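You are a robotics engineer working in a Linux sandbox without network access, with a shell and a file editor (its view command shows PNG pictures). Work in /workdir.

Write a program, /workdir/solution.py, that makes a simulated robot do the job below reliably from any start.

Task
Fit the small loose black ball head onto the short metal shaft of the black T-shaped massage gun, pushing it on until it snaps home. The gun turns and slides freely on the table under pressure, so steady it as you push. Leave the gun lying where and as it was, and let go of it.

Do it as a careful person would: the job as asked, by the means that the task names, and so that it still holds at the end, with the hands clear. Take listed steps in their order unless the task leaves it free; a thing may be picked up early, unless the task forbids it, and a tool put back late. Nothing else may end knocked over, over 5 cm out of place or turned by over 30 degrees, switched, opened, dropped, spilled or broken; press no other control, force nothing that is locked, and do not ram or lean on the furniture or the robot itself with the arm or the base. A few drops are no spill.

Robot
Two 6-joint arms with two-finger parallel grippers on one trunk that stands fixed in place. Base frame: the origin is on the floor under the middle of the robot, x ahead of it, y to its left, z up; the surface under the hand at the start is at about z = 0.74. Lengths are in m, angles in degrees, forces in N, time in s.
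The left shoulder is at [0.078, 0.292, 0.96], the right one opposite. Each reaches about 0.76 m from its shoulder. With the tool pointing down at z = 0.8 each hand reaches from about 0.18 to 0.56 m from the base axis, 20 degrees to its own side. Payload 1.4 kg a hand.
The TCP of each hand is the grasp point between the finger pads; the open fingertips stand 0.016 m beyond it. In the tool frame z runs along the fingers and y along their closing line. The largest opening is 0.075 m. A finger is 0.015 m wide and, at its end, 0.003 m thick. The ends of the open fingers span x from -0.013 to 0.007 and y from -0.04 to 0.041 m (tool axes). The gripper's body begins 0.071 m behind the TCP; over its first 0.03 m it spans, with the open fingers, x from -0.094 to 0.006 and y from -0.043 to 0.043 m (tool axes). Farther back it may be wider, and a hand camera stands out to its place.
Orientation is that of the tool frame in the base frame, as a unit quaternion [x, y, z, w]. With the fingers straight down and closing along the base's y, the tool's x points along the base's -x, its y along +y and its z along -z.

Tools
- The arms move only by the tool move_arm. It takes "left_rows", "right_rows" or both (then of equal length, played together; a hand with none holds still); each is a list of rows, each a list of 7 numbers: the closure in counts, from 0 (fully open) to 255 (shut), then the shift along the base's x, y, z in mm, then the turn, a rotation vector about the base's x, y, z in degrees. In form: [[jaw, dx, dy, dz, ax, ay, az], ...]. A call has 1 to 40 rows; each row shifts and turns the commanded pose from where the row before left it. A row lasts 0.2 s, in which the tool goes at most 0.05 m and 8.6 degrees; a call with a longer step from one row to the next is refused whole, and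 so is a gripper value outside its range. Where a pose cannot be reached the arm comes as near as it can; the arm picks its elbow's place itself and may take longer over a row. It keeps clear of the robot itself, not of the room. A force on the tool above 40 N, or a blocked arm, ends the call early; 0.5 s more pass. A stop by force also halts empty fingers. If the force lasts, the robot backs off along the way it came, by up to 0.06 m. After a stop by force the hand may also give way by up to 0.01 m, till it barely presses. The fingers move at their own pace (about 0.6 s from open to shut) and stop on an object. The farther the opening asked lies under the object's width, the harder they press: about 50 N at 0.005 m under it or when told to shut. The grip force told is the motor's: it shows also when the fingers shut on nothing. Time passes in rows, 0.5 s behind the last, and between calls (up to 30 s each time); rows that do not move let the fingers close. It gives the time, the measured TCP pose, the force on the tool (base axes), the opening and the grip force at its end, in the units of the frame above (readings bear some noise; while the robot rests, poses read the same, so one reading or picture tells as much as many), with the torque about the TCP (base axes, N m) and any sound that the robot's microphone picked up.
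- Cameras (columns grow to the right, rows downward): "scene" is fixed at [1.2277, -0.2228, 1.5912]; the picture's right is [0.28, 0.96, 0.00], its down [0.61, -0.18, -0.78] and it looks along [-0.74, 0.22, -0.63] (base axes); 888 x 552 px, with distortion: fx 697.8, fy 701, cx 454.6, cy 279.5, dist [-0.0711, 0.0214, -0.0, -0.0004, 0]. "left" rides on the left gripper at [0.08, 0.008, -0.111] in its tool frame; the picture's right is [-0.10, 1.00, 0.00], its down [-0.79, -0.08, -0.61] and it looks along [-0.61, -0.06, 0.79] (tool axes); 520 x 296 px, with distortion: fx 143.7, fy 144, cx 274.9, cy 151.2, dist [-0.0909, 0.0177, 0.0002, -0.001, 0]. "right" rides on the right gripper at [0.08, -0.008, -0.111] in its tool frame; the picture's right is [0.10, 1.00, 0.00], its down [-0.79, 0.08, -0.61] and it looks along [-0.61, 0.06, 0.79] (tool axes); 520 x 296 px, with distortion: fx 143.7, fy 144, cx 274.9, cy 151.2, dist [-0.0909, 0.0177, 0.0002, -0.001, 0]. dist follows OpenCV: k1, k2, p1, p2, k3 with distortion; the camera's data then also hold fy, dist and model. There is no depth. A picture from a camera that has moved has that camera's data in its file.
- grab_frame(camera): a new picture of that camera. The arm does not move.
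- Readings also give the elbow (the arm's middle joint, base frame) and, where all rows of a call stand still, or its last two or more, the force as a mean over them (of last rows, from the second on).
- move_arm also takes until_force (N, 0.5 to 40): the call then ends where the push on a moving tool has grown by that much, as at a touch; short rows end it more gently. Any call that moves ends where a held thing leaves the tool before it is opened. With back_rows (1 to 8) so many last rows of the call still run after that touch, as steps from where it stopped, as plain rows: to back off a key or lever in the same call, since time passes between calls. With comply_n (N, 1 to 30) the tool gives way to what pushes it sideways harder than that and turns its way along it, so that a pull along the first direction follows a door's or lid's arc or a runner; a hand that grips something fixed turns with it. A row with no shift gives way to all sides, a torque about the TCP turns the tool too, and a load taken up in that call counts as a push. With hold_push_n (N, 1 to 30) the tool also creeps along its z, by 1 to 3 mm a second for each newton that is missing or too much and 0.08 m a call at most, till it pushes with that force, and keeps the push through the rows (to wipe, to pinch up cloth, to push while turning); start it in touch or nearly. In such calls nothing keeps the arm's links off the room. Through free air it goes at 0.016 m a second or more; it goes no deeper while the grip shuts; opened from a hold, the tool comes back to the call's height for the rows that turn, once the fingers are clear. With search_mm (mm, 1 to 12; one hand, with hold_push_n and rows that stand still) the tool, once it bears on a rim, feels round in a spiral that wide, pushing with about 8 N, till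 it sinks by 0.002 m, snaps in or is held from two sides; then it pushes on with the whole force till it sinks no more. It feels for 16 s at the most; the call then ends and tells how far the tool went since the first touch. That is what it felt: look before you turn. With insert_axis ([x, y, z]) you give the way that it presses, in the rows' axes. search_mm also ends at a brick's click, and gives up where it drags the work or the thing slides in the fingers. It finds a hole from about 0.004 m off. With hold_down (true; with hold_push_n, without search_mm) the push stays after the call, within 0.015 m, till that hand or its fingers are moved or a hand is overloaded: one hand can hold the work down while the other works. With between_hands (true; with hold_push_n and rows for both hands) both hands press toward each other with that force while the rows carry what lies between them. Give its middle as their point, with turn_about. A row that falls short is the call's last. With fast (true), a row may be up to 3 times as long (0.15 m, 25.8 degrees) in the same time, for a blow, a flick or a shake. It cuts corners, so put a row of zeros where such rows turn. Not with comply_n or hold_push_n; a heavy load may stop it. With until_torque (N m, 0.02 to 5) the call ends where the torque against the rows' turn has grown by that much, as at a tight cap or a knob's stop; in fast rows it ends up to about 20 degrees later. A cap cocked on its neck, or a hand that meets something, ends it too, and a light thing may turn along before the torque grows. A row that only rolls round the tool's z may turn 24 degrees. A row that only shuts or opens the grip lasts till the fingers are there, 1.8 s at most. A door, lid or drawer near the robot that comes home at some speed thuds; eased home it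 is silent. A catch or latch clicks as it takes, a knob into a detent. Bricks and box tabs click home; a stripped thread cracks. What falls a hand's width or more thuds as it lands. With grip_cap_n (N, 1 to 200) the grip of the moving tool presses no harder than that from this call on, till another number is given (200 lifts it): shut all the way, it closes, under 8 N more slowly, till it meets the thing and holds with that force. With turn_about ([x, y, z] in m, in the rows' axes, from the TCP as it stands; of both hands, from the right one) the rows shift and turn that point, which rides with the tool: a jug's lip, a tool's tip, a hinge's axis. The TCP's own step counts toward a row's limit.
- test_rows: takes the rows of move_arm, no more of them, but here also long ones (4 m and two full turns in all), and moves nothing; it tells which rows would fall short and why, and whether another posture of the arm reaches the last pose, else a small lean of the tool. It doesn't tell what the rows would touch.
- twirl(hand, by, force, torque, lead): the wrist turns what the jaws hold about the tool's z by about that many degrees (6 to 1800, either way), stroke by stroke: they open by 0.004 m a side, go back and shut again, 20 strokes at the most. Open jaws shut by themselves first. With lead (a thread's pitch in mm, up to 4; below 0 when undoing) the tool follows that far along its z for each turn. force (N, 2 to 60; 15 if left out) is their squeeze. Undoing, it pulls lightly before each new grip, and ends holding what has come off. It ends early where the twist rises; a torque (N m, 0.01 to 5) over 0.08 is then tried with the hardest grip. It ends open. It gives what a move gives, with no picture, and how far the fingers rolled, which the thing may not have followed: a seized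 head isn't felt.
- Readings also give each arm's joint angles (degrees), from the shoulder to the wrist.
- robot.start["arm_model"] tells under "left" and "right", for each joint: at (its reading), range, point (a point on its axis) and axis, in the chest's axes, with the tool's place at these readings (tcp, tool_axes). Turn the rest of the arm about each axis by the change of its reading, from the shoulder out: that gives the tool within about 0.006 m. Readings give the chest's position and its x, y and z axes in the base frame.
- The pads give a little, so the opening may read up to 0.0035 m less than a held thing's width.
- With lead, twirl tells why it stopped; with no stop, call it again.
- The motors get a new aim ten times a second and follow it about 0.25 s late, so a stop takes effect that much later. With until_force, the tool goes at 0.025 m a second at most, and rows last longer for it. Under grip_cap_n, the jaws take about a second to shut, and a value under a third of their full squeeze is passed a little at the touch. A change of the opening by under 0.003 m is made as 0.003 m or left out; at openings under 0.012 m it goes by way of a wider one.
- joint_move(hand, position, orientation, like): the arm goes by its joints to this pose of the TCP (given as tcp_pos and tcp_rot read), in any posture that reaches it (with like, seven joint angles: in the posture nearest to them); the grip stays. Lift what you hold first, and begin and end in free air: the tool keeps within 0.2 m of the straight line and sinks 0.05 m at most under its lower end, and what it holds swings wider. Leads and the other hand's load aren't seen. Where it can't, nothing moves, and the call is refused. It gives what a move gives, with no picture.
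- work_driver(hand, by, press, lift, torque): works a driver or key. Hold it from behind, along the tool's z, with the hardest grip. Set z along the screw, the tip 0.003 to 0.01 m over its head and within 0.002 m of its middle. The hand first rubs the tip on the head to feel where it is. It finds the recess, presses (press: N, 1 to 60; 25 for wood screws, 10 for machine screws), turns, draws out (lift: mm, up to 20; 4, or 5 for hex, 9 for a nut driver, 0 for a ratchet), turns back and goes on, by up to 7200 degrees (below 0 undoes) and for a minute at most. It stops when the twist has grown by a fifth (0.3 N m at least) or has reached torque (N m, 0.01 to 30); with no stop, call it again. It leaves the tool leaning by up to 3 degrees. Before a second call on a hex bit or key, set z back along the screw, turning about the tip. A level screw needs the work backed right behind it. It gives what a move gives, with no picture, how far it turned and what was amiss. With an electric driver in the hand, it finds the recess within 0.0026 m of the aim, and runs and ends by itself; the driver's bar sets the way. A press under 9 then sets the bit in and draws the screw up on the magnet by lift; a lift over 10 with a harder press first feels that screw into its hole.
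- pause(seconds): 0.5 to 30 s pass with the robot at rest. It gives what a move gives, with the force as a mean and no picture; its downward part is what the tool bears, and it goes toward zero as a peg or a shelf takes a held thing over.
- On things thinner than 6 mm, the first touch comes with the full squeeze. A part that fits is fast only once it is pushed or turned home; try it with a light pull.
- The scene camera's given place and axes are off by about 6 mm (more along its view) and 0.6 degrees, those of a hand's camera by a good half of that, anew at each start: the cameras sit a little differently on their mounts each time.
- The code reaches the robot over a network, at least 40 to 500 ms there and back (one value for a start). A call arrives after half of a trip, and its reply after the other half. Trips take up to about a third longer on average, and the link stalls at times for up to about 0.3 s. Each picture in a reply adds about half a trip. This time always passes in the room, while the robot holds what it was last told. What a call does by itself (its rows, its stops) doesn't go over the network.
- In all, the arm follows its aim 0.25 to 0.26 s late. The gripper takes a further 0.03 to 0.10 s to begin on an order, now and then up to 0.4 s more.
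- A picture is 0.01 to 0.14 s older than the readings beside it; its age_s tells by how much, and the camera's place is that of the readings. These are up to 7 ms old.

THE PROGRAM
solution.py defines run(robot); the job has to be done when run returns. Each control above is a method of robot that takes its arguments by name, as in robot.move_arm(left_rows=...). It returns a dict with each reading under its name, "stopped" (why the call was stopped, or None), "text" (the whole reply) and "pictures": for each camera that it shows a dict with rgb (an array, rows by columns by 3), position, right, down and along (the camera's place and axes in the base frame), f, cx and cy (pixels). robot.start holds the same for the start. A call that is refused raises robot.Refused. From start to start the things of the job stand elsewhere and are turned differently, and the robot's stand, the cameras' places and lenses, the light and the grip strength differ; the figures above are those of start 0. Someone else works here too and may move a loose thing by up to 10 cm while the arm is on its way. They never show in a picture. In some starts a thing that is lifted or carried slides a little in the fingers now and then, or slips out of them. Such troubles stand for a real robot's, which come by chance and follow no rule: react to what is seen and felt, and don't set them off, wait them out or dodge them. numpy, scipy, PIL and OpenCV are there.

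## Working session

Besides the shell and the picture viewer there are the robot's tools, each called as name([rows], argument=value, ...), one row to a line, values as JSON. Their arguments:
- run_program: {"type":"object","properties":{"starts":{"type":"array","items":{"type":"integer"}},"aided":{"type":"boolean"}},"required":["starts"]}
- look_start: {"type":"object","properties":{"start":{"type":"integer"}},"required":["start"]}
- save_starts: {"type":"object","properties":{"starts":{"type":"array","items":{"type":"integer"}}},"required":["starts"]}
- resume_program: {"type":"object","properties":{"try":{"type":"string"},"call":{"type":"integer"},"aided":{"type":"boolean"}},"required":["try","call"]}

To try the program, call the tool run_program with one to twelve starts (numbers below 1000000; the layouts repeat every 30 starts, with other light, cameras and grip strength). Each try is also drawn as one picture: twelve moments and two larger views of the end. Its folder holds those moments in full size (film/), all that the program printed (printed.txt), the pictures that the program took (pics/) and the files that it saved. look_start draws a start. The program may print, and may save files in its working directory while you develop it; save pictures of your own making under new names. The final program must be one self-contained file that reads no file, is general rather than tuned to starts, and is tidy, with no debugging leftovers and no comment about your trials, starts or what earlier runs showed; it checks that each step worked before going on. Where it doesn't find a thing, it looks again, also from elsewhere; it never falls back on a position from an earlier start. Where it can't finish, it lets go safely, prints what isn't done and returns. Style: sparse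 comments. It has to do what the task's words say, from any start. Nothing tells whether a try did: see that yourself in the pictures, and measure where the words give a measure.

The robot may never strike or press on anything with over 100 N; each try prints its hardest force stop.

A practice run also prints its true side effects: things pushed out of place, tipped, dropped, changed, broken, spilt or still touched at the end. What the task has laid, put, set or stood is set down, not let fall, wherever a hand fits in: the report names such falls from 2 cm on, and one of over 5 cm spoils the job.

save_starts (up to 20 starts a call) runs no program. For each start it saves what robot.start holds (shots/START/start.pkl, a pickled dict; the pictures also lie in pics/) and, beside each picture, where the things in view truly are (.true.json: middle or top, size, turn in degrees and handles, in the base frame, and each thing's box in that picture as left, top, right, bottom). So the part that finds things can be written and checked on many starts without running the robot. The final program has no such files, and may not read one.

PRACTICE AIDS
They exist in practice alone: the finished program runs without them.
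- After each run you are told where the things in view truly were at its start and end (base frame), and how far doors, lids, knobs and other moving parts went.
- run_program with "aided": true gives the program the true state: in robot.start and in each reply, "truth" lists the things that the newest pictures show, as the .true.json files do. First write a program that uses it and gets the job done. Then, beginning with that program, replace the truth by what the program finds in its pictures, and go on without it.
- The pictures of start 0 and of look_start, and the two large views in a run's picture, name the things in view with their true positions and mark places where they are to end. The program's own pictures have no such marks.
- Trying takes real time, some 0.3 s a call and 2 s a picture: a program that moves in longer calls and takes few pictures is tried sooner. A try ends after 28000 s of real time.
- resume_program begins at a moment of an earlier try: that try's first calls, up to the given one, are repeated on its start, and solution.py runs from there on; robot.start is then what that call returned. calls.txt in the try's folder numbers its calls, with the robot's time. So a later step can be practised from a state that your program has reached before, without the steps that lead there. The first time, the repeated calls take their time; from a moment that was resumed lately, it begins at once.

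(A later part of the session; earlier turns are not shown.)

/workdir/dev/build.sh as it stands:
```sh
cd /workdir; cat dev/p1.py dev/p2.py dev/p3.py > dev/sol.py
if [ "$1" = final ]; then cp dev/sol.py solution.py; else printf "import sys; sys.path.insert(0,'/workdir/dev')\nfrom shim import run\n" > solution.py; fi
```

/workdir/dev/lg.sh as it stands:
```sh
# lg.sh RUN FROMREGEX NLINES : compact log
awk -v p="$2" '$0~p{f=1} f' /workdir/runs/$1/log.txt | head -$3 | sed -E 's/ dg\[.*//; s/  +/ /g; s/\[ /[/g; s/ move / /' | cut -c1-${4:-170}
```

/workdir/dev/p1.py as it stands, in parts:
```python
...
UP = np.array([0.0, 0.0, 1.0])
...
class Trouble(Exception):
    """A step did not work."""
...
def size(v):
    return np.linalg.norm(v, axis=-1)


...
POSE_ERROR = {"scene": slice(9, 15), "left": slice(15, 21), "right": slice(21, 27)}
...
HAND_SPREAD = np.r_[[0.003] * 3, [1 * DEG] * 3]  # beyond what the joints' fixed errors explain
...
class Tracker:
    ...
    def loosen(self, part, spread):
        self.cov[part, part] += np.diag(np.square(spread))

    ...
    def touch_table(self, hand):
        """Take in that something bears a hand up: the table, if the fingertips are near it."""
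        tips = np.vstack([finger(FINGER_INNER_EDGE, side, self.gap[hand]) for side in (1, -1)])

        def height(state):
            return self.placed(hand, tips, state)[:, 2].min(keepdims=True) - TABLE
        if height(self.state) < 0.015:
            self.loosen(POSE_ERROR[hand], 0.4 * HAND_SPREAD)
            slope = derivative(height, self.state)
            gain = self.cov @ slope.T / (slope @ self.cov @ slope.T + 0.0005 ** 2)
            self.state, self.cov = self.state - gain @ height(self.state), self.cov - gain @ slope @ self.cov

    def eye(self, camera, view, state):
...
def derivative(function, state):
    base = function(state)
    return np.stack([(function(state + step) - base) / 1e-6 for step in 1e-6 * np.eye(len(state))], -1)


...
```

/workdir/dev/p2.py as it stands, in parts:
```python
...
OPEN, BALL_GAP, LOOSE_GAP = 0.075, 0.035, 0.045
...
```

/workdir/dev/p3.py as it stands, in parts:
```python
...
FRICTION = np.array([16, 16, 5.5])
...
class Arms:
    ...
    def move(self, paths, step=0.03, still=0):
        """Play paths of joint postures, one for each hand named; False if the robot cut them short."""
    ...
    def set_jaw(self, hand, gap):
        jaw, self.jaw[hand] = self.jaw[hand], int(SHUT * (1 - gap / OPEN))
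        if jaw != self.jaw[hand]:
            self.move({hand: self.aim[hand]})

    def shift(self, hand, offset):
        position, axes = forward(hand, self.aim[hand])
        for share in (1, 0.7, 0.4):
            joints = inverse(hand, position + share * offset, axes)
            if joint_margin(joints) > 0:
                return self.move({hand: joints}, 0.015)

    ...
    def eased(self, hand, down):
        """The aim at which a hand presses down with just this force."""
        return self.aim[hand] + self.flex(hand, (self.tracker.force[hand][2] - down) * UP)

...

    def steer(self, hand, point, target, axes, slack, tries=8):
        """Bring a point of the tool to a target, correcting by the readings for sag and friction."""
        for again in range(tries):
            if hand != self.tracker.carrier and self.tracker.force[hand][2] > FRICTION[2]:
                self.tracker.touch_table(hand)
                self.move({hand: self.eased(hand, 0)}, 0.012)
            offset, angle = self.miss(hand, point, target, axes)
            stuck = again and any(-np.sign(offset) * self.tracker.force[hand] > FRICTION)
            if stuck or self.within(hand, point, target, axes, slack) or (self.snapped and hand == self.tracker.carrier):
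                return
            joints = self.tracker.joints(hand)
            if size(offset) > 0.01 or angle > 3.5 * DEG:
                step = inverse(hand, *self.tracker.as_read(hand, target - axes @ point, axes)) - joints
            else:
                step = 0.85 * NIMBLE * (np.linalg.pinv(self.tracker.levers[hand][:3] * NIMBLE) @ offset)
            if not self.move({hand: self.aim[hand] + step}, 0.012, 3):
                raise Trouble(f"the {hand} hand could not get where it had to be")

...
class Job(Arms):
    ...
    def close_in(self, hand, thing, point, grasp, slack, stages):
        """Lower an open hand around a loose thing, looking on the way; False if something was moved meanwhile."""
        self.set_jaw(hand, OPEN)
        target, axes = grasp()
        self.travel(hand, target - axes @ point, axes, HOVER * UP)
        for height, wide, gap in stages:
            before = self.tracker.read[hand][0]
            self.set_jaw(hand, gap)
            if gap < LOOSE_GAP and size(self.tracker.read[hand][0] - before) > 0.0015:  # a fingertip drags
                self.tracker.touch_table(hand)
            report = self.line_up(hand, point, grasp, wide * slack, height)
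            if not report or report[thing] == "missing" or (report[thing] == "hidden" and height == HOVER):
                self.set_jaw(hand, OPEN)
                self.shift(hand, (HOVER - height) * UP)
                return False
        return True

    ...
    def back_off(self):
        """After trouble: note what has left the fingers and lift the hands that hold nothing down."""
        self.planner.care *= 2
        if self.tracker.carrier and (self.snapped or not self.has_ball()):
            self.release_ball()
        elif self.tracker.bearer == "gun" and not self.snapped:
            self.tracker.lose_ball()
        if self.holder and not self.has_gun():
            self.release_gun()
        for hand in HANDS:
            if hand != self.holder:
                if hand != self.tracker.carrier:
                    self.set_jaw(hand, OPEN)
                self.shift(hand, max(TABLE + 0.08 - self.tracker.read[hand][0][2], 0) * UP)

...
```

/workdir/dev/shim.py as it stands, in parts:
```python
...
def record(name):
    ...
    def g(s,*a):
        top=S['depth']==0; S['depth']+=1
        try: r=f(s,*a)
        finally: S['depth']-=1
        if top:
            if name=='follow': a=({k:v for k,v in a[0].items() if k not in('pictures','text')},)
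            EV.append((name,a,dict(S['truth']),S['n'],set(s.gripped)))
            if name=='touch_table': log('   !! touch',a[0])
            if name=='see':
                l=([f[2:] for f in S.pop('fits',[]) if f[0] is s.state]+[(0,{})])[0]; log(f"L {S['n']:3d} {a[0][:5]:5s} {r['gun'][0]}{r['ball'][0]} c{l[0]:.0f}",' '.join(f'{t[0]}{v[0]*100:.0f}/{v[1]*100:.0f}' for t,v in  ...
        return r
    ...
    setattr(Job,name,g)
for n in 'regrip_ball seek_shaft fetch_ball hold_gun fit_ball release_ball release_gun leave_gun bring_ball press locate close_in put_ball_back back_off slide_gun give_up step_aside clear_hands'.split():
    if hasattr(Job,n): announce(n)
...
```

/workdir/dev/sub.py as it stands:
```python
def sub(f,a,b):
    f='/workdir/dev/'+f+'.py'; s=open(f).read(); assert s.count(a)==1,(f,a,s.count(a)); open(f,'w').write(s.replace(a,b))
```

```bash
cd /workdir/dev; cat > /tmp/e.py <<'E'
from sub import sub
sub('p1','''        """Take in that something bears a hand up: the table, if the fingertips are near it."""''','''        """Take in that the table bears a hand up; False if the fingertips are too high for that."""''')
sub('p1','''        if height(self.state) < 0.015:
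            self.loosen(POSE_ERROR[hand], 0.4 * HAND_SPREAD)
            slope = derivative(height, self.state)
            gain = self.cov @ slope.T / (slope @ self.cov @ slope.T + 0.0005 ** 2)
            self.state, self.cov = self.state - gain @ height(self.state), self.cov - gain @ slope @ self.cov
''','''        if height(self.state) > 0.012:
            return False
        self.loosen(POSE_ERROR[hand], 0.6 * HAND_SPREAD)
        slope = derivative(height, self.state)
        gain = self.cov @ slope.T / (slope @ self.cov @ slope.T + 0.001 ** 2)
        self.state, self.cov = self.state - gain @ height(self.state), self.cov - gain @ slope @ self.cov
        return True
''')
sub('p3','''            if hand != self.tracker.carrier and self.tracker.force[hand][2] > FRICTION[2]:
                self.tracker.touch_table(hand)
                self.move({hand: self.eased(hand, 0)}, 0.012)
            offset, angle''','''            if hand != self.tracker.carrier:
                self.relieve(hand)
            offset, angle''')
sub('p3','''    def steer(self,''','''    def relieve(self, hand):
        """Lift an empty hand that has come down on something."""
        excess = self.tracker.force[hand][2] - FRICTION[2]
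        if excess > 0 and self.tracker.touch_table(hand):
            self.shift(hand, (0.003 + 0.001 * excess) * UP)
        elif excess > 3:
            raise Trouble(f"the {hand} hand met something")

    def steer(self,''')
sub('p3','''            before = self.tracker.read[hand][0]
            self.set_jaw(hand, gap)
            if gap < LOOSE_GAP and size(self.tracker.read[hand][0] - before) > 0.0015:  # a fingertip drags
                self.tracker.touch_table(hand)
''','''            self.set_jaw(hand, gap)
''')
E
PYTHONPATH=. python /tmp/e.py; sed -i "s/if name=='touch_table': log('   !! touch',a\[0\])/if name=='touch_table': log('   !! touch',a[0],r)/; s/for n in 'regrip_ball/for n in 'survey regrip_ball/" shim.py; cd ..; bash dev/build.sh; cat dev/sum.py
```

```text
import sys,glob,re,numpy as np,os
def vec(s,key):
    m=re.search(key+r'\[([^\]]*)\]',s); return np.array(m.group(1).split(),float) if m else None
np.set_printoptions(precision=1,suppress=True)
for pat in sys.argv[1:]:
  for d in sorted(glob.glob(f'/workdir/runs/{pat}*'),key=lambda d:(d.split('_')[0],int(d.split('start')[-1]))):
    if not os.path.exists(d+'/log.txt'): continue
    L=open(d+'/log.txt').read().split('\n'); plans=[l for l in L if l.startswith('# plan')]
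    o=os.path.basename(d)[9:]+' '+(re.sub(r' pick \S+| \S+s$','',re.sub(r'\s+',' ',plans[-1][7:])).replace('carrier ','').replace('hold ','') if plans else '')+f' np{len(plans)}'
    i=[k for k,l in enumerate(L) if re.match(r'# bring_ball \[ *0\.7 +\S+ +-1',l)]
    if i:
        l=[l for l in L[:i[0]] if l.startswith('L')][-1]
        if vec(l,'true') is not None: o+=f" err{vec(l,'est')-vec(l,'true')} "+re.search(r'tilt\S*',l).group(0)
    sn=[k for k,l in enumerate(L) if 'snap' in l and '!!' in l]
    o+=f" tries{len(i)} "+('SNAP@'+[l for l in L[:sn[0]] if l.startswith('#')][-1][2:].replace('bring_ball','b')[:11] if sn else 'NOSNAP')
    o+=f" regrips{sum(l.startswith('# regrip') for l in L)}"
    G=[np.array(eval(l[5:])) for l in L if l.startswith('GUNS')]
    if G and len(G[0]):
        G=G[0]; k=[k for k,l in enumerate(L) if l.startswith('# close_in') and ' gun' in l]
        grip=[int(l.split()[0]) for l in L[k[0]:] if re.match(r' +\d+ ',l) and 29<float(re.findall(r' g([\d.]+)',l)[0])<48 and not re.search(r'[lr]\d\d+ p',l)] if k else []
        j=np.flatnonzero(G[:,0]<grip[0]) if grip else [0]; ref=G[j[max(len(j)-4,0)]]
        dd=lambda a,b:f'{np.hypot(*(a-b)[1:3])*1000:.0f}mm/{((a-b)[3]+180)%360-180:.0f}'
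        o+=f" dist {dd(ref,G[0])} gun {dd(G[-1],ref)} top{G[:,4].max()*1000-782:.0f}"
    e=[l for l in L if l.startswith('END')]; z=[l[6:] for l in L if l.startswith('BALLZ')]
    o+=' '+(e[0].replace('array','')[4:] if e else 'NOEND')+(' HOME' if z and eval(z[0])[0]<=.746 and sn else '')
    print(re.sub(r' +',' ',o).replace('[ ','['))
    for l in L:
        if l.startswith('## ') and 'trouble in' in l and l.split()[3] in('fetch_ball','hold_gun','fit_ball','leave_gun','release_ball','give_up','back_off','locate') or ('!!' in l and 'snap' not in l) or 'Error' in l: print('     ',l[:14],l[l.find('!!'):][:230] if '!!' in l else l[14:200])
```

run_program(starts=[52,59,58,100,101,102,103,104], aided=true)

```text
start 52: the program ran to its end; ended at 119 s after 109 calls; force stops 0; side effects: none; picture: runs/046_start52/film.png
truly, at the start (base frame, m): massage gun middle [0.448, 0.161, 0.76], turned -89.0 degrees; ball head middle [0.42, -0.06, 0.755], turned -90.0 degrees; mate cup middle [0.608, -0.217, 0.788], turned -90.0 degrees; flask cup middle [0.608, -0.315, 0.972], turned -70.0 degrees; vacuum flask middle [0.608, -0.315, 0.857], turned -70.0 degrees; phone middle [0.697, -0.07, 0.79], turned -130.0 degrees; panel sleeve middle [0.616, 0.556, 0.951], turned -164.0 degrees
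truly, at the end (base frame, m): massage gun middle [0.382, 0.202, 0.76], turned -88.0 degrees; ball head middle [0.432, 0.13, 0.761], turned -75.0 degrees; phone middle [0.697, -0.07, 0.79], turned -130.0 degrees; mate cup middle [0.608, -0.217, 0.788], turned -90.0 degrees; flat side panel middle [0.665, 0.269, 0.74], its own corners [[0.558, 0.327, 0.74], [0.557, 0.215, 0.74], [0.771, 0.211, 0.74], [0.773, 0.323, 0.74]], 100% lying open; loose steel tube middle [0.779, 0.054, 0.745], turned -90.0 degrees; loose steel tube middle [0.791, 0.028, 0.745], turned -92.0 degrees; flat side panel middle [0.726, 0.261, 0.741], its own corners [[0.622, 0.323, 0.741], [0.615, 0.212, 0.741], [0.83, 0.199, 0.74], [0.837, 0.31, 0.74]], 100% lying open; loose steel tube middle [0.82, 0.04, 0.745], turned -92.0 degrees; inner tier side panel middle [0.616, 0.556, 0.85], its own corners [[0.6, 0.61, 0.758], [0.632, 0.502, 0.758], [0.632, 0.502, 0.942], [0.6, 0.61, 0.942]], 5% lying open; carton lid middle [0.783, -0.138, 0.795], turned to -0.0 degrees (shut 0.0, open 170.0); loose steel tube middle [0.825, 0.008, 0.745], turned -92.0 degrees; inner tier steel tube middle [0.617, 0.552, 0.748], turned -164.0 degrees; green carton middle [0.783, -0.138, 0.767], turned -129.0 degrees; panel sleeve middle [0.616, 0.556, 0.748], turned -164.0 degrees; vacuum flask middle [0.608, -0.315, 0.857], turned -70.0 degrees
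truly, parts that move: carton lid turns from 0 (shut) to 170 (open) degrees: -0 at the start, -0 to -0 on the way, -0 at the end

start 59: the program ran to its end; ended at 1128 s after 1179 calls; force stops 0; side effects: none; picture: runs/046_start59/film.png
truly, at the start (base frame, m): massage gun middle [0.508, 0.127, 0.76], turned -18.0 degrees; ball head middle [0.42, -0.06, 0.755], turned -90.0 degrees; mate cup middle [0.608, -0.217, 0.788], turned -90.0 degrees; flask cup middle [0.608, -0.315, 0.972], turned -70.0 degrees; vacuum flask middle [0.608, -0.315, 0.857], turned -70.0 degrees; phone middle [0.697, -0.07, 0.79], turned -130.0 degrees
truly, at the end (base frame, m): massage gun middle [0.508, 0.133, 0.76], turned -19.0 degrees; ball head middle [0.429, -0.059, 0.754], turned -71.0 degrees; mate cup middle [0.608, -0.217, 0.788], turned -90.0 degrees; flat side panel middle [0.665, 0.269, 0.74], its own corners [[0.559, 0.327, 0.74], [0.557, 0.215, 0.74], [0.772, 0.211, 0.74], [0.774, 0.323, 0.74]], 100% lying open; phone middle [0.697, -0.07, 0.79], turned -130.0 degrees; flat side panel middle [0.726, 0.261, 0.741], its own corners [[0.622, 0.323, 0.741], [0.615, 0.212, 0.741], [0.83, 0.198, 0.74], [0.837, 0.31, 0.74]], 100% lying open; vacuum flask middle [0.608, -0.315, 0.857], turned -70.0 degrees; loose steel tube middle [0.779, 0.053, 0.745], turned -90.0 degrees; loose steel tube middle [0.791, 0.028, 0.745], turned -92.0 degrees; carton lid middle [0.783, -0.138, 0.795], turned to -0.0 degrees (shut 0.0, open 170.0); green carton middle [0.783, -0.138, 0.767], turned -130.0 degrees; loose steel tube middle [0.82, 0.04, 0.745], turned -92.0 degrees; inner tier steel tube middle [0.617, 0.552, 0.951], turned -164.0 degrees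; inner tier side panel middle [0.616, 0.556, 0.85], its own corners [[0.6, 0.61, 0.758], [0.632, 0.502, 0.758], [0.632, 0.502, 0.942], [0.6, 0.61, 0.942]], 5% lying open; panel sleeve middle [0.616, 0.556, 0.951], turned -164.0 degrees; loose steel tube middle [0.825, 0.008, 0.745], turned -92.0 degrees
truly, parts that move: carton lid turns from 0 (shut) to 170 (open) degrees: -0 at the start, -0 to -0 on the way, -0 at the end
Not done: the ball head is not fitted (the ball does not go onto the shaft).

start 58: the program ran to its end; ended at 113 s after 101 calls; force stops 0; side effects: none; picture: runs/046_start58/film.png
truly, at the start (base frame, m): massage gun middle [0.49, 0.068, 0.76], turned -77.0 degrees; ball head middle [0.42, -0.11, 0.755], turned -90.0 degrees; flat side panel middle [0.665, 0.219, 0.74], its own corners [[0.559, 0.277, 0.74], [0.557, 0.165, 0.74], [0.772, 0.161, 0.74], [0.774, 0.273, 0.74]], 100% lying open; flask cup middle [0.608, -0.365, 0.972], turned -70.0 degrees; mate cup middle [0.608, -0.267, 0.788], turned -90.0 degrees; vacuum flask middle [0.608, -0.365, 0.857], turned -70.0 degrees; flat side panel middle [0.726, 0.211, 0.741], its own corners [[0.622, 0.273, 0.741], [0.615, 0.162, 0.741], [0.83, 0.148, 0.74], [0.837, 0.26, 0.74]], 100% lying open; inner tier steel tube middle [0.617, 0.502, 0.951], turned -164.0 degrees; panel sleeve middle [0.616, 0.506, 0.951], turned -164.0 degrees; inner tier side panel middle [0.616, 0.506, 0.85], its own corners [[0.6, 0.56, 0.758], [0.632, 0.452, 0.758], [0.632, 0.452, 0.942], [0.6, 0.56, 0.942]], 5% lying open
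truly, at the end (base frame, m): massage gun middle [0.415, 0.006, 0.76], turned -77.0 degrees; ball head middle [0.477, -0.056, 0.761], turned -86.0 degrees; mate cup middle [0.608, -0.267, 0.788], turned -90.0 degrees; phone middle [0.697, -0.12, 0.79], turned -130.0 degrees; vacuum flask middle [0.608, -0.365, 0.857], turned -70.0 degrees; flat side panel middle [0.665, 0.219, 0.74], its own corners [[0.559, 0.277, 0.74], [0.557, 0.165, 0.74], [0.772, 0.161, 0.74], [0.774, 0.273, 0.74]], 100% lying open; flask cup middle [0.608, -0.365, 0.972], turned -70.0 degrees; flat side panel middle [0.726, 0.211, 0.741], its own corners [[0.622, 0.273, 0.741], [0.615, 0.162, 0.741], [0.83, 0.148, 0.74], [0.837, 0.26, 0.74]], 100% lying open; carton lid middle [0.783, -0.188, 0.795], turned to -0.0 degrees (shut 0.0, open 170.0); pen middle [0.6, -0.46, 0.745], turned -30.0 degrees; green carton middle [0.783, -0.188, 0.767], turned -130.0 degrees; black case middle [0.745, -0.366, 0.767], turned -130.0 degrees; loose steel tube middle [0.779, 0.003, 0.745], turned -90.0 degrees; loose steel tube middle [0.791, -0.022, 0.745], turned -92.0 degrees; loose steel tube middle [0.825, -0.042, 0.745], turned -92.0 degrees; loose steel tube middle [0.82, -0.01, 0.745], turned -92.0 degrees
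truly, parts that move: carton lid turns from 0 (shut) to 170 (open) degrees: -0 at the start, -0 to -0 on the way, -0 at the end

start 100: the program ran to its end; ended at 108 s after 82 calls; force stops 0; side effects: none; picture: runs/046_start100/film.png
truly, at the start (base frame, m): massage gun middle [0.412, 0.183, 0.76], turned 13.0 degrees; ball head middle [0.37, -0.06, 0.755], turned -90.0 degrees; inner tier steel tube middle [0.567, 0.552, 0.951], turned -164.0 degrees; panel sleeve middle [0.566, 0.556, 0.951], turned -164.0 degrees; inner tier side panel middle [0.566, 0.556, 0.85], its own corners [[0.55, 0.61, 0.758], [0.582, 0.502, 0.758], [0.582, 0.502, 0.942], [0.55, 0.61, 0.942]], 5% lying open; flat side panel middle [0.615, 0.269, 0.74], its own corners [[0.509, 0.327, 0.74], [0.507, 0.215, 0.74], [0.722, 0.211, 0.74], [0.724, 0.323, 0.74]], 100% lying open; panel sleeve middle [0.566, 0.556, 0.748], turned -164.0 degrees; flat side panel middle [0.676, 0.261, 0.741], its own corners [[0.572, 0.323, 0.741], [0.565, 0.212, 0.741], [0.78, 0.198, 0.74], [0.787, 0.31, 0.74]], 100% lying open; mate cup middle [0.558, -0.217, 0.788], turned -90.0 degrees; phone middle [0.647, -0.07, 0.79], turned -130.0 degrees; flask cup middle [0.558, -0.315, 0.972], turned -70.0 degrees; vacuum flask middle [0.558, -0.315, 0.857], turned -70.0 degrees; middle tier steel tube middle [0.519, 0.717, 0.951], turned -164.0 degrees; panel sleeve middle [0.518, 0.721, 0.951], turned -164.0 degrees; middle tier side panel middle [0.518, 0.721, 0.85], its own corners [[0.502, 0.775, 0.758], [0.534, 0.667, 0.758], [0.534, 0.667, 0.942], [0.502, 0.775, 0.942]], 6% lying open
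truly, at the end (base frame, m): massage gun middle [0.415, 0.182, 0.76], turned 13.0 degrees; ball head middle [0.477, 0.244, 0.761], turned -113.0 degrees; inner tier side panel middle [0.566, 0.556, 0.85], its own corners [[0.55, 0.61, 0.758], [0.582, 0.502, 0.758], [0.582, 0.502, 0.942], [0.55, 0.61, 0.942]], 5% lying open; inner tier steel tube middle [0.567, 0.552, 0.748], turned -164.0 degrees; panel sleeve middle [0.566, 0.556, 0.748], turned -164.0 degrees; flat side panel middle [0.615, 0.269, 0.74], its own corners [[0.509, 0.327, 0.74], [0.507, 0.215, 0.74], [0.722, 0.211, 0.74], [0.724, 0.323, 0.74]], 100% lying open; flat side panel middle [0.676, 0.261, 0.741], its own corners [[0.572, 0.323, 0.741], [0.565, 0.212, 0.741], [0.78, 0.198, 0.74], [0.787, 0.31, 0.74]], 100% lying open; middle tier side panel middle [0.518, 0.721, 0.85], its own corners [[0.502, 0.775, 0.758], [0.534, 0.667, 0.758], [0.534, 0.667, 0.942], [0.502, 0.775, 0.942]], 6% lying open; panel sleeve middle [0.518, 0.721, 0.748], turned -164.0 degrees; phone middle [0.647, -0.07, 0.79], turned -130.0 degrees; rack shelf middle [0.786, 0.526, 0.85], turned -164.0 degrees; loose steel tube middle [0.729, 0.053, 0.745], turned -90.0 degrees
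truly, parts that move: carton lid turns from 0 (shut) to 170 (open) degrees: -0 at the start, -0 to -0 on the way, -0 at the end

start 101: the program ran to its end; ended at 92 s after 73 calls; force stops 0; side effects: none; picture: runs/046_start101/film.png
truly, at the start (base frame, m): massage gun middle [0.468, 0.181, 0.76], turned 66.0 degrees; ball head middle [0.42, -0.06, 0.755], turned -90.0 degrees; flat side panel middle [0.665, 0.269, 0.74], its own corners [[0.558, 0.327, 0.74], [0.557, 0.215, 0.74], [0.771, 0.211, 0.74], [0.773, 0.323, 0.74]], 100% lying open; inner tier steel tube middle [0.617, 0.552, 0.951], turned -164.0 degrees; mate cup middle [0.608, -0.217, 0.788], turned -90.0 degrees; panel sleeve middle [0.616, 0.556, 0.951], turned -164.0 degrees; flask cup middle [0.608, -0.315, 0.972], turned -70.0 degrees; inner tier side panel middle [0.616, 0.556, 0.85], its own corners [[0.6, 0.61, 0.758], [0.632, 0.502, 0.758], [0.632, 0.502, 0.942], [0.6, 0.61, 0.942]], 5% lying open
truly, at the end (base frame, m): massage gun middle [0.468, 0.181, 0.76], turned 65.0 degrees; ball head middle [0.456, 0.268, 0.761], turned -73.0 degrees; flat side panel middle [0.665, 0.269, 0.74], its own corners [[0.558, 0.327, 0.74], [0.557, 0.215, 0.74], [0.771, 0.211, 0.74], [0.773, 0.323, 0.74]], 100% lying open; inner tier side panel middle [0.616, 0.556, 0.85], its own corners [[0.6, 0.61, 0.758], [0.632, 0.502, 0.758], [0.632, 0.502, 0.942], [0.6, 0.61, 0.942]], 5% lying open; inner tier steel tube middle [0.617, 0.552, 0.748], turned -164.0 degrees; panel sleeve middle [0.616, 0.556, 0.748], turned -164.0 degrees; flat side panel middle [0.726, 0.261, 0.741], its own corners [[0.622, 0.323, 0.741], [0.615, 0.212, 0.741], [0.83, 0.199, 0.74],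 [0.837, 0.31, 0.74]], 100% lying open; phone middle [0.697, -0.07, 0.79], turned -130.0 degrees; middle tier side panel middle [0.568, 0.721, 0.85], its own corners [[0.552, 0.775, 0.758], [0.584, 0.667, 0.758], [0.584, 0.667, 0.942], [0.552, 0.775, 0.942]], 6% lying open; loose steel tube middle [0.779, 0.054, 0.745], turned -90.0 degrees; panel sleeve middle [0.568, 0.721, 0.748], turned -164.0 degrees; mate cup middle [0.608, -0.217, 0.788], turned -90.0 degrees; loose steel tube middle [0.791, 0.028, 0.745], turned -92.0 degrees
truly, parts that move: carton lid turns from 0 (shut) to 170 (open) degrees: -0 at the start, -0 to -0 on the way, -0 at the end

start 102: the program ran to its end; ended at 69 s after 59 calls; force stops 0; side effects: none; picture: runs/046_start102/film.png
truly, at the start (base frame, m): massage gun middle [0.391, 0.183, 0.76], turned 178.0 degrees; ball head middle [0.42, -0.06, 0.755], turned -90.0 degrees; mate cup middle [0.608, -0.217, 0.788], turned -90.0 degrees; flask cup middle [0.608, -0.315, 0.972], turned -70.0 degrees; flat side panel middle [0.665, 0.269, 0.74], its own corners [[0.559, 0.327, 0.74], [0.557, 0.215, 0.74], [0.772, 0.211, 0.74], [0.774, 0.323, 0.74]], 100% lying open; panel sleeve middle [0.616, 0.556, 0.951], turned -164.0 degrees; vacuum flask middle [0.608, -0.315, 0.857], turned -70.0 degrees
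truly, at the end (base frame, m): massage gun middle [0.392, 0.183, 0.76], turned 175.0 degrees; ball head middle [0.314, 0.143, 0.761], turned -65.0 degrees; flat side panel middle [0.665, 0.269, 0.74], its own corners [[0.559, 0.327, 0.74], [0.557, 0.215, 0.74], [0.772, 0.211, 0.74], [0.774, 0.323, 0.74]], 100% lying open; flat side panel middle [0.726, 0.261, 0.741], its own corners [[0.622, 0.323, 0.741], [0.615, 0.212, 0.741], [0.83, 0.198, 0.74], [0.837, 0.31, 0.74]], 100% lying open; phone middle [0.697, -0.07, 0.79], turned -130.0 degrees; inner tier side panel middle [0.616, 0.556, 0.85], its own corners [[0.6, 0.61, 0.758], [0.632, 0.502, 0.758], [0.632, 0.502, 0.942], [0.6, 0.61, 0.942]], 5% lying open; loose steel tube middle [0.779, 0.053, 0.745], turned -90.0 degrees; panel sleeve middle [0.616, 0.556, 0.748], turned -164.0 degrees
truly, parts that move: carton lid turns from 0 (shut) to 170 (open) degrees: -0 at the start, -0 to -0 on the way, -0 at the end

start 103: the program ran to its end; ended at 111 s after 63 calls; force stops 0; side effects: none; picture: runs/046_start103/film.png
truly, at the start (base frame, m): massage gun middle [0.343, 0.124, 0.76], turned -116.0 degrees; ball head middle [0.37, -0.11, 0.755], turned -90.0 degrees; inner tier steel tube middle [0.567, 0.502, 0.951], turned -164.0 degrees; panel sleeve middle [0.566, 0.506, 0.951], turned -164.0 degrees; mate cup middle [0.558, -0.267, 0.788], turned -90.0 degrees; flat side panel middle [0.615, 0.219, 0.74], its own corners [[0.508, 0.277, 0.74], [0.507, 0.165, 0.74], [0.721, 0.161, 0.74], [0.723, 0.273, 0.74]], 100% lying open; inner tier side panel middle [0.566, 0.506, 0.85], its own corners [[0.55, 0.56, 0.758], [0.582, 0.452, 0.758], [0.582, 0.452, 0.942], [0.55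, 0.56, 0.942]], 5% lying open; phone middle [0.647, -0.12, 0.79], turned -130.0 degrees; flask cup middle [0.558, -0.365, 0.972], turned -70.0 degrees; vacuum flask middle [0.558, -0.365, 0.857], turned -70.0 degrees; flat side panel middle [0.676, 0.211, 0.741], its own corners [[0.572, 0.273, 0.741], [0.565, 0.162, 0.741], [0.78, 0.149, 0.74], [0.787, 0.26, 0.74]], 100% lying open; panel sleeve middle [0.566, 0.506, 0.748], turned -164.0 degrees; middle tier steel tube middle [0.519, 0.667, 0.951], turned -164.0 degrees; panel sleeve middle [0.518, 0.671, 0.951], turned -164.0 degrees; carton lid middle [0.733, -0.188, 0.795], turned to -0.0 degrees (shut 0.0, open 170.0)
truly, at the end (base frame, m): massage gun middle [0.404, 0.165, 0.76], turned -116.0 degrees; ball head middle [0.368, -0.114, 0.754], turned -89.0 degrees; flask cup middle [0.558, -0.365, 0.972], turned -70.0 degrees; vacuum flask middle [0.558, -0.365, 0.857], turned -70.0 degrees; mate cup middle [0.558, -0.267, 0.788], turned -90.0 degrees; pen middle [0.55, -0.46, 0.745], turned -30.0 degrees; phone middle [0.647, -0.12, 0.79], turned -130.0 degrees; parts tray middle [0.47, -0.62, 0.757], turned -10.0 degrees; black case middle [0.695, -0.366, 0.767], turned -130.0 degrees; carton lid middle [0.733, -0.188, 0.795], turned to -0.0 degrees (shut 0.0, open 170.0); loose steel tube middle [0.729, 0.004, 0.745], turned -90.0 degrees; flat side panel middle [0.615, 0.219, 0.74], its own corners [[0.508, 0.277, 0.74], [0.507, 0.165, 0.74], [0.721, 0.161, 0.74], [0.723, 0.273, 0.74]], 100% lying open; loose steel tube middle [0.741, -0.022, 0.745], turned -92.0 degrees; green carton middle [0.733, -0.188, 0.767], turned -129.0 degrees; instruction leaflet middle [0.796, -0.286, 0.794], its own corners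 [[0.831, -0.159, 0.804], [0.678, -0.344, 0.806], [0.763, -0.413, 0.8], [0.913, -0.227, 0.779]], 100% lying open; cracker box middle [0.725, -0.57, 0.754], turned -65.0 degrees
truly, parts that move: carton lid turns from 0 (shut) to 170 (open) degrees: -0 at the start, -0 to -0 on the way, -0 at the end
Not done: the ball head is not fitted (no posture lets both hands work on the gun).

start 104: the program ran to its end; ended at 65 s after 63 calls; force stops 0; side effects: none; picture: runs/046_start104/film.png
truly, at the start (base frame, m): massage gun middle [0.369, 0.115, 0.76], turned -62.0 degrees; ball head middle [0.42, -0.06, 0.755], turned -90.0 degrees; mate cup middle [0.608, -0.217, 0.788], turned -90.0 degrees; flask cup middle [0.608, -0.315, 0.972], turned -70.0 degrees; vacuum flask middle [0.608, -0.315, 0.857], turned -70.0 degrees; phone middle [0.697, -0.07, 0.79], turned -130.0 degrees
truly, at the end (base frame, m): massage gun middle [0.37, 0.115, 0.76], turned -62.0 degrees; ball head middle [0.446, 0.071, 0.761], turned -80.0 degrees; phone middle [0.697, -0.07, 0.79], turned -130.0 degrees; mate cup middle [0.608, -0.217, 0.788], turned -90.0 degrees; flat side panel middle [0.665, 0.269, 0.74], its own corners [[0.558, 0.327, 0.74], [0.557, 0.215, 0.74], [0.771, 0.211, 0.74], [0.773, 0.323, 0.74]], 100% lying open; loose steel tube middle [0.779, 0.054, 0.745], turned -90.0 degrees; loose steel tube middle [0.791, 0.028, 0.745], turned -92.0 degrees; flat side panel middle [0.726, 0.261, 0.741], its own corners [[0.622, 0.323, 0.741], [0.615, 0.212, 0.741], [0.83, 0.199, 0.74], [0.837, 0.31, 0.74]], 100% lying open; carton lid middle [0.783, -0.138, 0.795], turned to -0.0 degrees (shut 0.0, open 170.0); loose steel tube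 middle [0.82, 0.04, 0.745], turned -92.0 degrees; vacuum flask middle [0.608, -0.315, 0.857], turned -70.0 degrees; loose steel tube middle [0.825, 0.008, 0.745], turned -92.0 degrees; green carton middle [0.783, -0.138, 0.767], turned -129.0 degrees; flask cup middle [0.608, -0.315, 0.972], turned -70.0 degrees; inner tier steel tube middle [0.617, 0.552, 0.748], turned -164.0 degrees; panel sleeve middle [0.616, 0.556, 0.748], turned -164.0 degrees
truly, parts that move: carton lid turns from 0 (shut) to 170 (open) degrees: -0 at the start, -0 to -0 on the way, -0 at the end
```

```bash
cd /workdir; python dev/sum.py 046 | cut -c1-220 | uniq -c | head -40; bash dev/lg.sh 046_start59 '# plan' 75 140
```

```text
      1 52 1.20 right [-95.5 0. ] 0/-25/0 fit 209/-27/7 np3 err[0.7 -0.6 0.4] tilt5/1 tries1 SNAP@press 7 17 regrips1 dist 77mm/1 gun 1mm/0 top0 109 117.6 (([27.7, 0.5, 0. ]), 1) HOME
      1 58 0.79 right [-96.4 0.8] 175/35/-7 fit 179/-24/1 np3 err[0.1 0.3 0.2] tilt3/1 tries1 SNAP@press 7 22 regrips1 dist 96mm/1 gun 2mm/-1 top0 101 111.3 (([28.4, -0.5, 0. ]), 1) HOME
      1 59 10.63 right [-61.7 -73.7] 260/40/-12 fit 144/-15/9 slide[-73 -88 -160] np7 err[-8.1 0. -0.9] tilt53/1 tries31 NOSNAP regrips0 dist 0mm/0 gun 6mm/-1 top3 1179 1127.0 (([-58.2, -254.3, -7. ]), 56)
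      4       ## trouble in  fit_ball the ball does not go onto the shaft
      1          !! touch le !! touch left True
      1       ## trouble in  fit_ball the ball does not go onto the shaft
      1 100 2.28 left [-96.9 -0. ] 180/40/0 fit 184/-20/0 slide[0 0 60] np2 err[0.7 -1. -2. ] tilt2/3 tries1 SNAP@b [0.7 0. regrips0 dist 0mm/0 gun 3mm/0 top6 82 105.2 (([28.4, -0.5, 0. ]), 1) HOME
      1 101 0.79 left [-96.4 0.8] 175/35/-7 fit 193/-26/1 np2 err[0.6 0.3 0. ] tilt4/1 tries1 SNAP@b [0.7 0. regrips0 dist 0mm/0 gun 0mm/-1 top0 73 90.1 (([27.8, 0.6, 0. ]), 1) HOME
      1 102 0.95 right [-60.8 -61. ] 86/-30/7 fit 160/6/-1 np2 err[1. -0.3 -0.3] tilt4/1 tries1 SNAP@b [0.7 0. regrips0 dist 0mm/0 gun 1mm/-3 top1 59 67.4 (([28.2, -0.4, 0. ]), 1) HOME
      1 103 1.62 left [-60. -45.] 90/-30/0 fit 156/15/1 np2 tries0 NOSNAP regrips0 dist 73mm/0 gun 0mm/0 top0 63 111.2 (([220.5, 42.9, -7. ]), 27)
      5       ## trouble in  hold_gun no posture lets both hands work on the gun
      1 104 1.25 right [-97.2 -0. ] 180/45/0 fit 183/-13/1 np2 err[0.7 0.8 2. ] tilt4/1 tries1 SNAP@b [0.7 0. regrips0 dist 0mm/0 gun 1mm/0 top0 63 64.1 (([28.5, -0.6, 0. ]), 1) HOME
# plan 3.48 carrier right hold [-97.2 -0. ] 180/45/0 fit 184/-15/8 pick 108/-15/8 slide[-71 -89 -60] 5.7s
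# close_in right ball [-1. 0. 8.5] [2. 0.7 1.6]
 6 20.0 r13 p[420.5 -65.7 829. ] F[-0.6 0.2 2.2] g75.0 true[-71.9 -252. -6. ] t0 
L 7 right ss c5 g33/37 b100/100 r100/100 est[-71.2 -252. -1.3] true[-71.9 -252. -6. ] tilt0/1
 8 21.8 r5 p[416.2 -53.8 820.8] F[1.1 -0.4 1.8] g75.0 true[-71.9 -252. -6. ] t0 
L 9 right ss c1 g43/53 b100/100 r100/100 est[-71.4 -252. -1.3] true[-71.9 -252. -6. ] tilt0/1
 10 23.9 r6 p[417.3 -52.4 793.7] F[-0.6 -0.1 1.8] g75.0 true[-71.9 -252. -6. ] t0 
L 11 right ss c2 g38/46 b100/100 r100/100 est[-71.5 -252. -1.4] true[-71.9 -252. -6. ] tilt0/1
 12 25.9 r5 p[413.9 -51.8 773.9] F[0.1 -0.7 2.1] g75.0 true[-71.9 -252. -6. ] t0 
L 13 right ss c1 g36/41 b100/100 r93/100 est[-71.4 -251.9 -1.5] true[-71.9 -252. -6. ] tilt0/1
 14 27.1 r1 p[413.5 -51.9 773.5] F[1. -0.1 1.2] g53.0 true[-71.9 -252. -6. ] t0 
 15 28.5 r4 p[412.7 -52.2 762.5] F[-1.4 -1.4 2.5] g53.0 true[-71.9 -252. -6. ] t0 
 16 30.0 r4 p[413.3 -53. 762.6] F[-1.5 -0.6 3. ] g53.0 true[-71.9 -252. -6. ] t0 
 17 31.3 r4 p[413.3 -52.9 762.6] F[-2.6 -1.4 2.8] g53.0 true[-71.9 -252. -6. ] t0 
 18 32.7 r4 p[413.4 -52.7 762.6] F[0.2 -1. 2.9] g53.0 true[-71.9 -252. -6. ] t0 
 19 34.1 r4 p[413.4 -52.5 762.6] F[0.9 -0.5 2.9] g53.0 true[-71.9 -252. -6. ] t0 
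 20 35.4 r4 p[413.5 -52.6 762.6] F[0.9 -0.5 2.8] g53.2 true[-71.9 -252. -6. ] t0 
 21 36.8 r4 p[415.5 -52.4 762.7] F[-4.9 -2.4 2.8] g53.0 true[-71.9 -252. -6. ] t0 
L 22 right ss c1 g33/35 b100/100 est[-71.3 -251.8 -1.6] true[-71.9 -252. -6. ] tilt0/1
 23 38.0 r1 p[424.8 -50.2 764.2] F[-1.5 -1. 1.1] g40.0 true[-60.1 -243. -7. ] t52 
 24 39.4 r4 p[421.9 -51. 764.8] F[-3. -1.4 1.6] g40.0 true[-63. -243.9 -7. ] t53 
 25 40.8 r4 p[419.5 -50.7 764.8] F[-0.7 -0.2 1. ] g40.0 true[-64.6 -245.5 -7. ] t53 
 26 42.1 r4 p[417.9 -51. 764.8] F[0.3 0.2 1.4] g40.0 true[-66.5 -246.1 -7. ] t54 
 27 43.5 r4 p[416.1 -52.1 763.9] F[-1.6 -0.6 1.8] g40.0 true[-68.1 -247.6 -7. ] t54 
L 28 right hs c16 b77/77 est[-71.2 -251.8 -1.6] true[-68.1 -247.6 -7. ] tilt54/1
 29 45.2 r4 p[417.2 -51.6 762.3] F[2. -0.1 2.4] g40.0 true[-66.8 -248.3 -7. ] t56 
 30 46.6 r4 p[417.2 -51.5 762.4] F[-3.7 -1.9 1.6] g40.0 true[-66.8 -248.3 -7. ] t56 
 31 48.0 r4 p[420.4 -50.8 762.9] F[-3.5 -2.3 2.1] g40.0 true[-66.8 -248.3 -7. ] t56 
 32 49.4 r4 p[422.9 -49.7 763.9] F[-2.9 -1.8 1.3] g40.0 true[-66.8 -248.3 -7. ] t56 
 33 50.7 r4 p[423.8 -49.4 764. ] F[1.3 -0.1 1.1] g40.0 true[-66.8 -248.3 -7. ] t56 
 34 52.1 r4 p[422. -49.9 763.6] F[-0.2 -0.2 0.6] g40.0 true[-66.8 -248.3 -7. ] t56 
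 35 53.5 r4 p[422. -50. 763.7] F[-1. -0.8 1.3] g40.0 true[-66.8 -248.3 -7. ] t56 
 36 54.8 r4 p[420. -50.6 763.4] F[-2.6 -1.4 1.3] g40.0 true[-66.8 -248.3 -7. ] t56 
L 37 right hs c1 b83/83 est[-71.2 -251.8 -1.6] true[-66.8 -248.3 -7. ] tilt56/1
 38 56.6 r4 p[421.3 -50. 763.9] F[-0.8 -0.6 1.5] g40.0 true[-66.8 -248.3 -7. ] t56 
 39 57.9 r4 p[421.3 -50. 763.9] F[-1. -0.8 1.2] g40.0 true[-66.8 -248.3 -7. ] t56 
 40 59.3 r4 p[422.5 -49.7 763. ] F[0.2 -0.4 1. ] g40.0 true[-66.8 -248.3 -7. ] t56 
L 41 right hs c0 b83/83 est[-71.2 -251.8 -1.6] true[-66.8 -248.3 -7. ] tilt56/1
 42 60.6 r1 p[421.3 -49.9 763. ] F[-1.9 -1.6 1.3] g25.3 true[-66.8 -248.3 -7. ] t55 
 43 62.2 r5 p[418.2 -51.6 813.9] F[4.6 2.1 -2.6] g25.3 true[-70. -251.4 43. ] t56 
L 44 right ss c10 g42/53 b48/48 est[-71.4 -250.5 48.2] true[-70. -251.4 43. ] tilt56/1
# hold_gun
# locate gun
L 45 scene ss c1 g81/100 b40/46 est[-71. -250.4 48.2] true[-70. -251.4 43. ] tilt56/1
# plan 3.42 carrier right hold [-97.2 -0. ] 180/45/0 fit 186/-15/9 pick 108/-15/9 slide[-70 -90 -60] 0.4s
# close_in left gun [0. 0. 6.] [2.5 1.5 2.5]
 46 66.0 l11 p[474.7 187.7 830.9] F[0.5 0.8 2.2] g75.0 true[-70. -251.4 44. ] t56 
L 47 left ss c4 g88/100 b42/48 l50/100 est[-70.1 -250.5 48.7] true[-70.3 -250.5 44. ] tilt56/1
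 48 68.0 l6 p[473.5 182. 793.8] F[-0.3 0.9 2. ] g75.0 true[-70.3 -250.5 44. ] t56 
L 49 left ss c1 g86/95 b40/48 l52/89 est[-69.8 -250.4 48.8] true[-70.3 -250.5 44. ] tilt56/1
 50 70.0 l6 p[478.1 181.7 767.6] F[-0. 0.4 2.8] g75.0 true[-70.3 -250.5 44. ] t56 
 51 71.4 l4 p[475.8 182.2 765.2] F[0.3 0.1 2.2] g75.0 true[-70.3 -250.5 44. ] t56 
L 52 left ss c14 g78/88 b40/50 l43/50 est[-69.5 -250.4 48.7] true[-70.3 -250.5 44. ] tilt56/1
 53 73.1 l1 p[475.5 182.5 764.9] F[-1.5 0.7 1.9] g41.5 true[-70.6 -249.5 44. ] t56 
L 54 left ss c2 g76/86 b38/48 est[-68.7 -249.4 48.2] true[-70.6 -249.5 44. ] tilt56/1
# slide_gun 0.012
# step_aside right
 55 74.7 r4 p[375.9 -79.7 811.1] F[2.7 2.3 -1.9] g25.0 true[-103.5 -287.5 42. ] t57 
 56 77.7 l12 p[463.9 103.3 763.4] F[-3.8 2.2 0.5] g41.5 true[69.3 -130.7 42. ] t57 
L 57 left sh c1 g63/83 est[70.4 -124.4 43.3] true[69.3 -130.7 42. ] tilt57/1
L 58 scene sh c13 g53/62 est[71. -131.4 43.4] true[69.3 -130.7 42. ] tilt57/1
# step_aside right
 59 79.3 l2 p[458.6 96.9 763.4] F[-3.1 2.5 0.7] g41.5 true[71.2 -115.9 42. ] t57 
L 60 left sh c2 g82/84 est[72.3 -120.5 44.8] true[71.2 -115.9 42. ] tilt57/1
L 61 scene sh c7 g54/64 est[72.3 -117.1 43.6] true[71.2 -115.9 42. ] tilt57/1
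# fit_ball
 62 82.2 r8 p[483.9 -47. 818.8] F[-5.3 -0.6 -0.3] g25.0 true[61.4 -3.4 49. ] t56 
L 63 right ss c15 g32/60 b46/46 est[53.9 -4. 52.3] true[61.4 -3.4 49. ] tilt56/1
L 64 left ss c4 g82/84 b35/50 est[54.2 -2.7 49.9] true[61.4 -3.4 49. ] tilt56/1
L 65 scene sh c0 g54/64 est[54.2 -2.7 49.9] true[61.4 -3.4 49. ] tilt56/1
# bring_ball [20. 0. 22.] [5. 5. 5.] ['right']
 66 84.9 r6 p[489.5 -41.9 793.9] F[-1.4 -1.2 1.9] g25.0 true[60.9 3.9 23. ] t53 
L 67 right ss c9 g31/53 b50/50 est[52.3 4.9 23.1] true[60.9 3.9 23. ] tilt53/1
# seek_shaft
# bring_ball [10. 0. 1.] [3. 2. 2.5]
```

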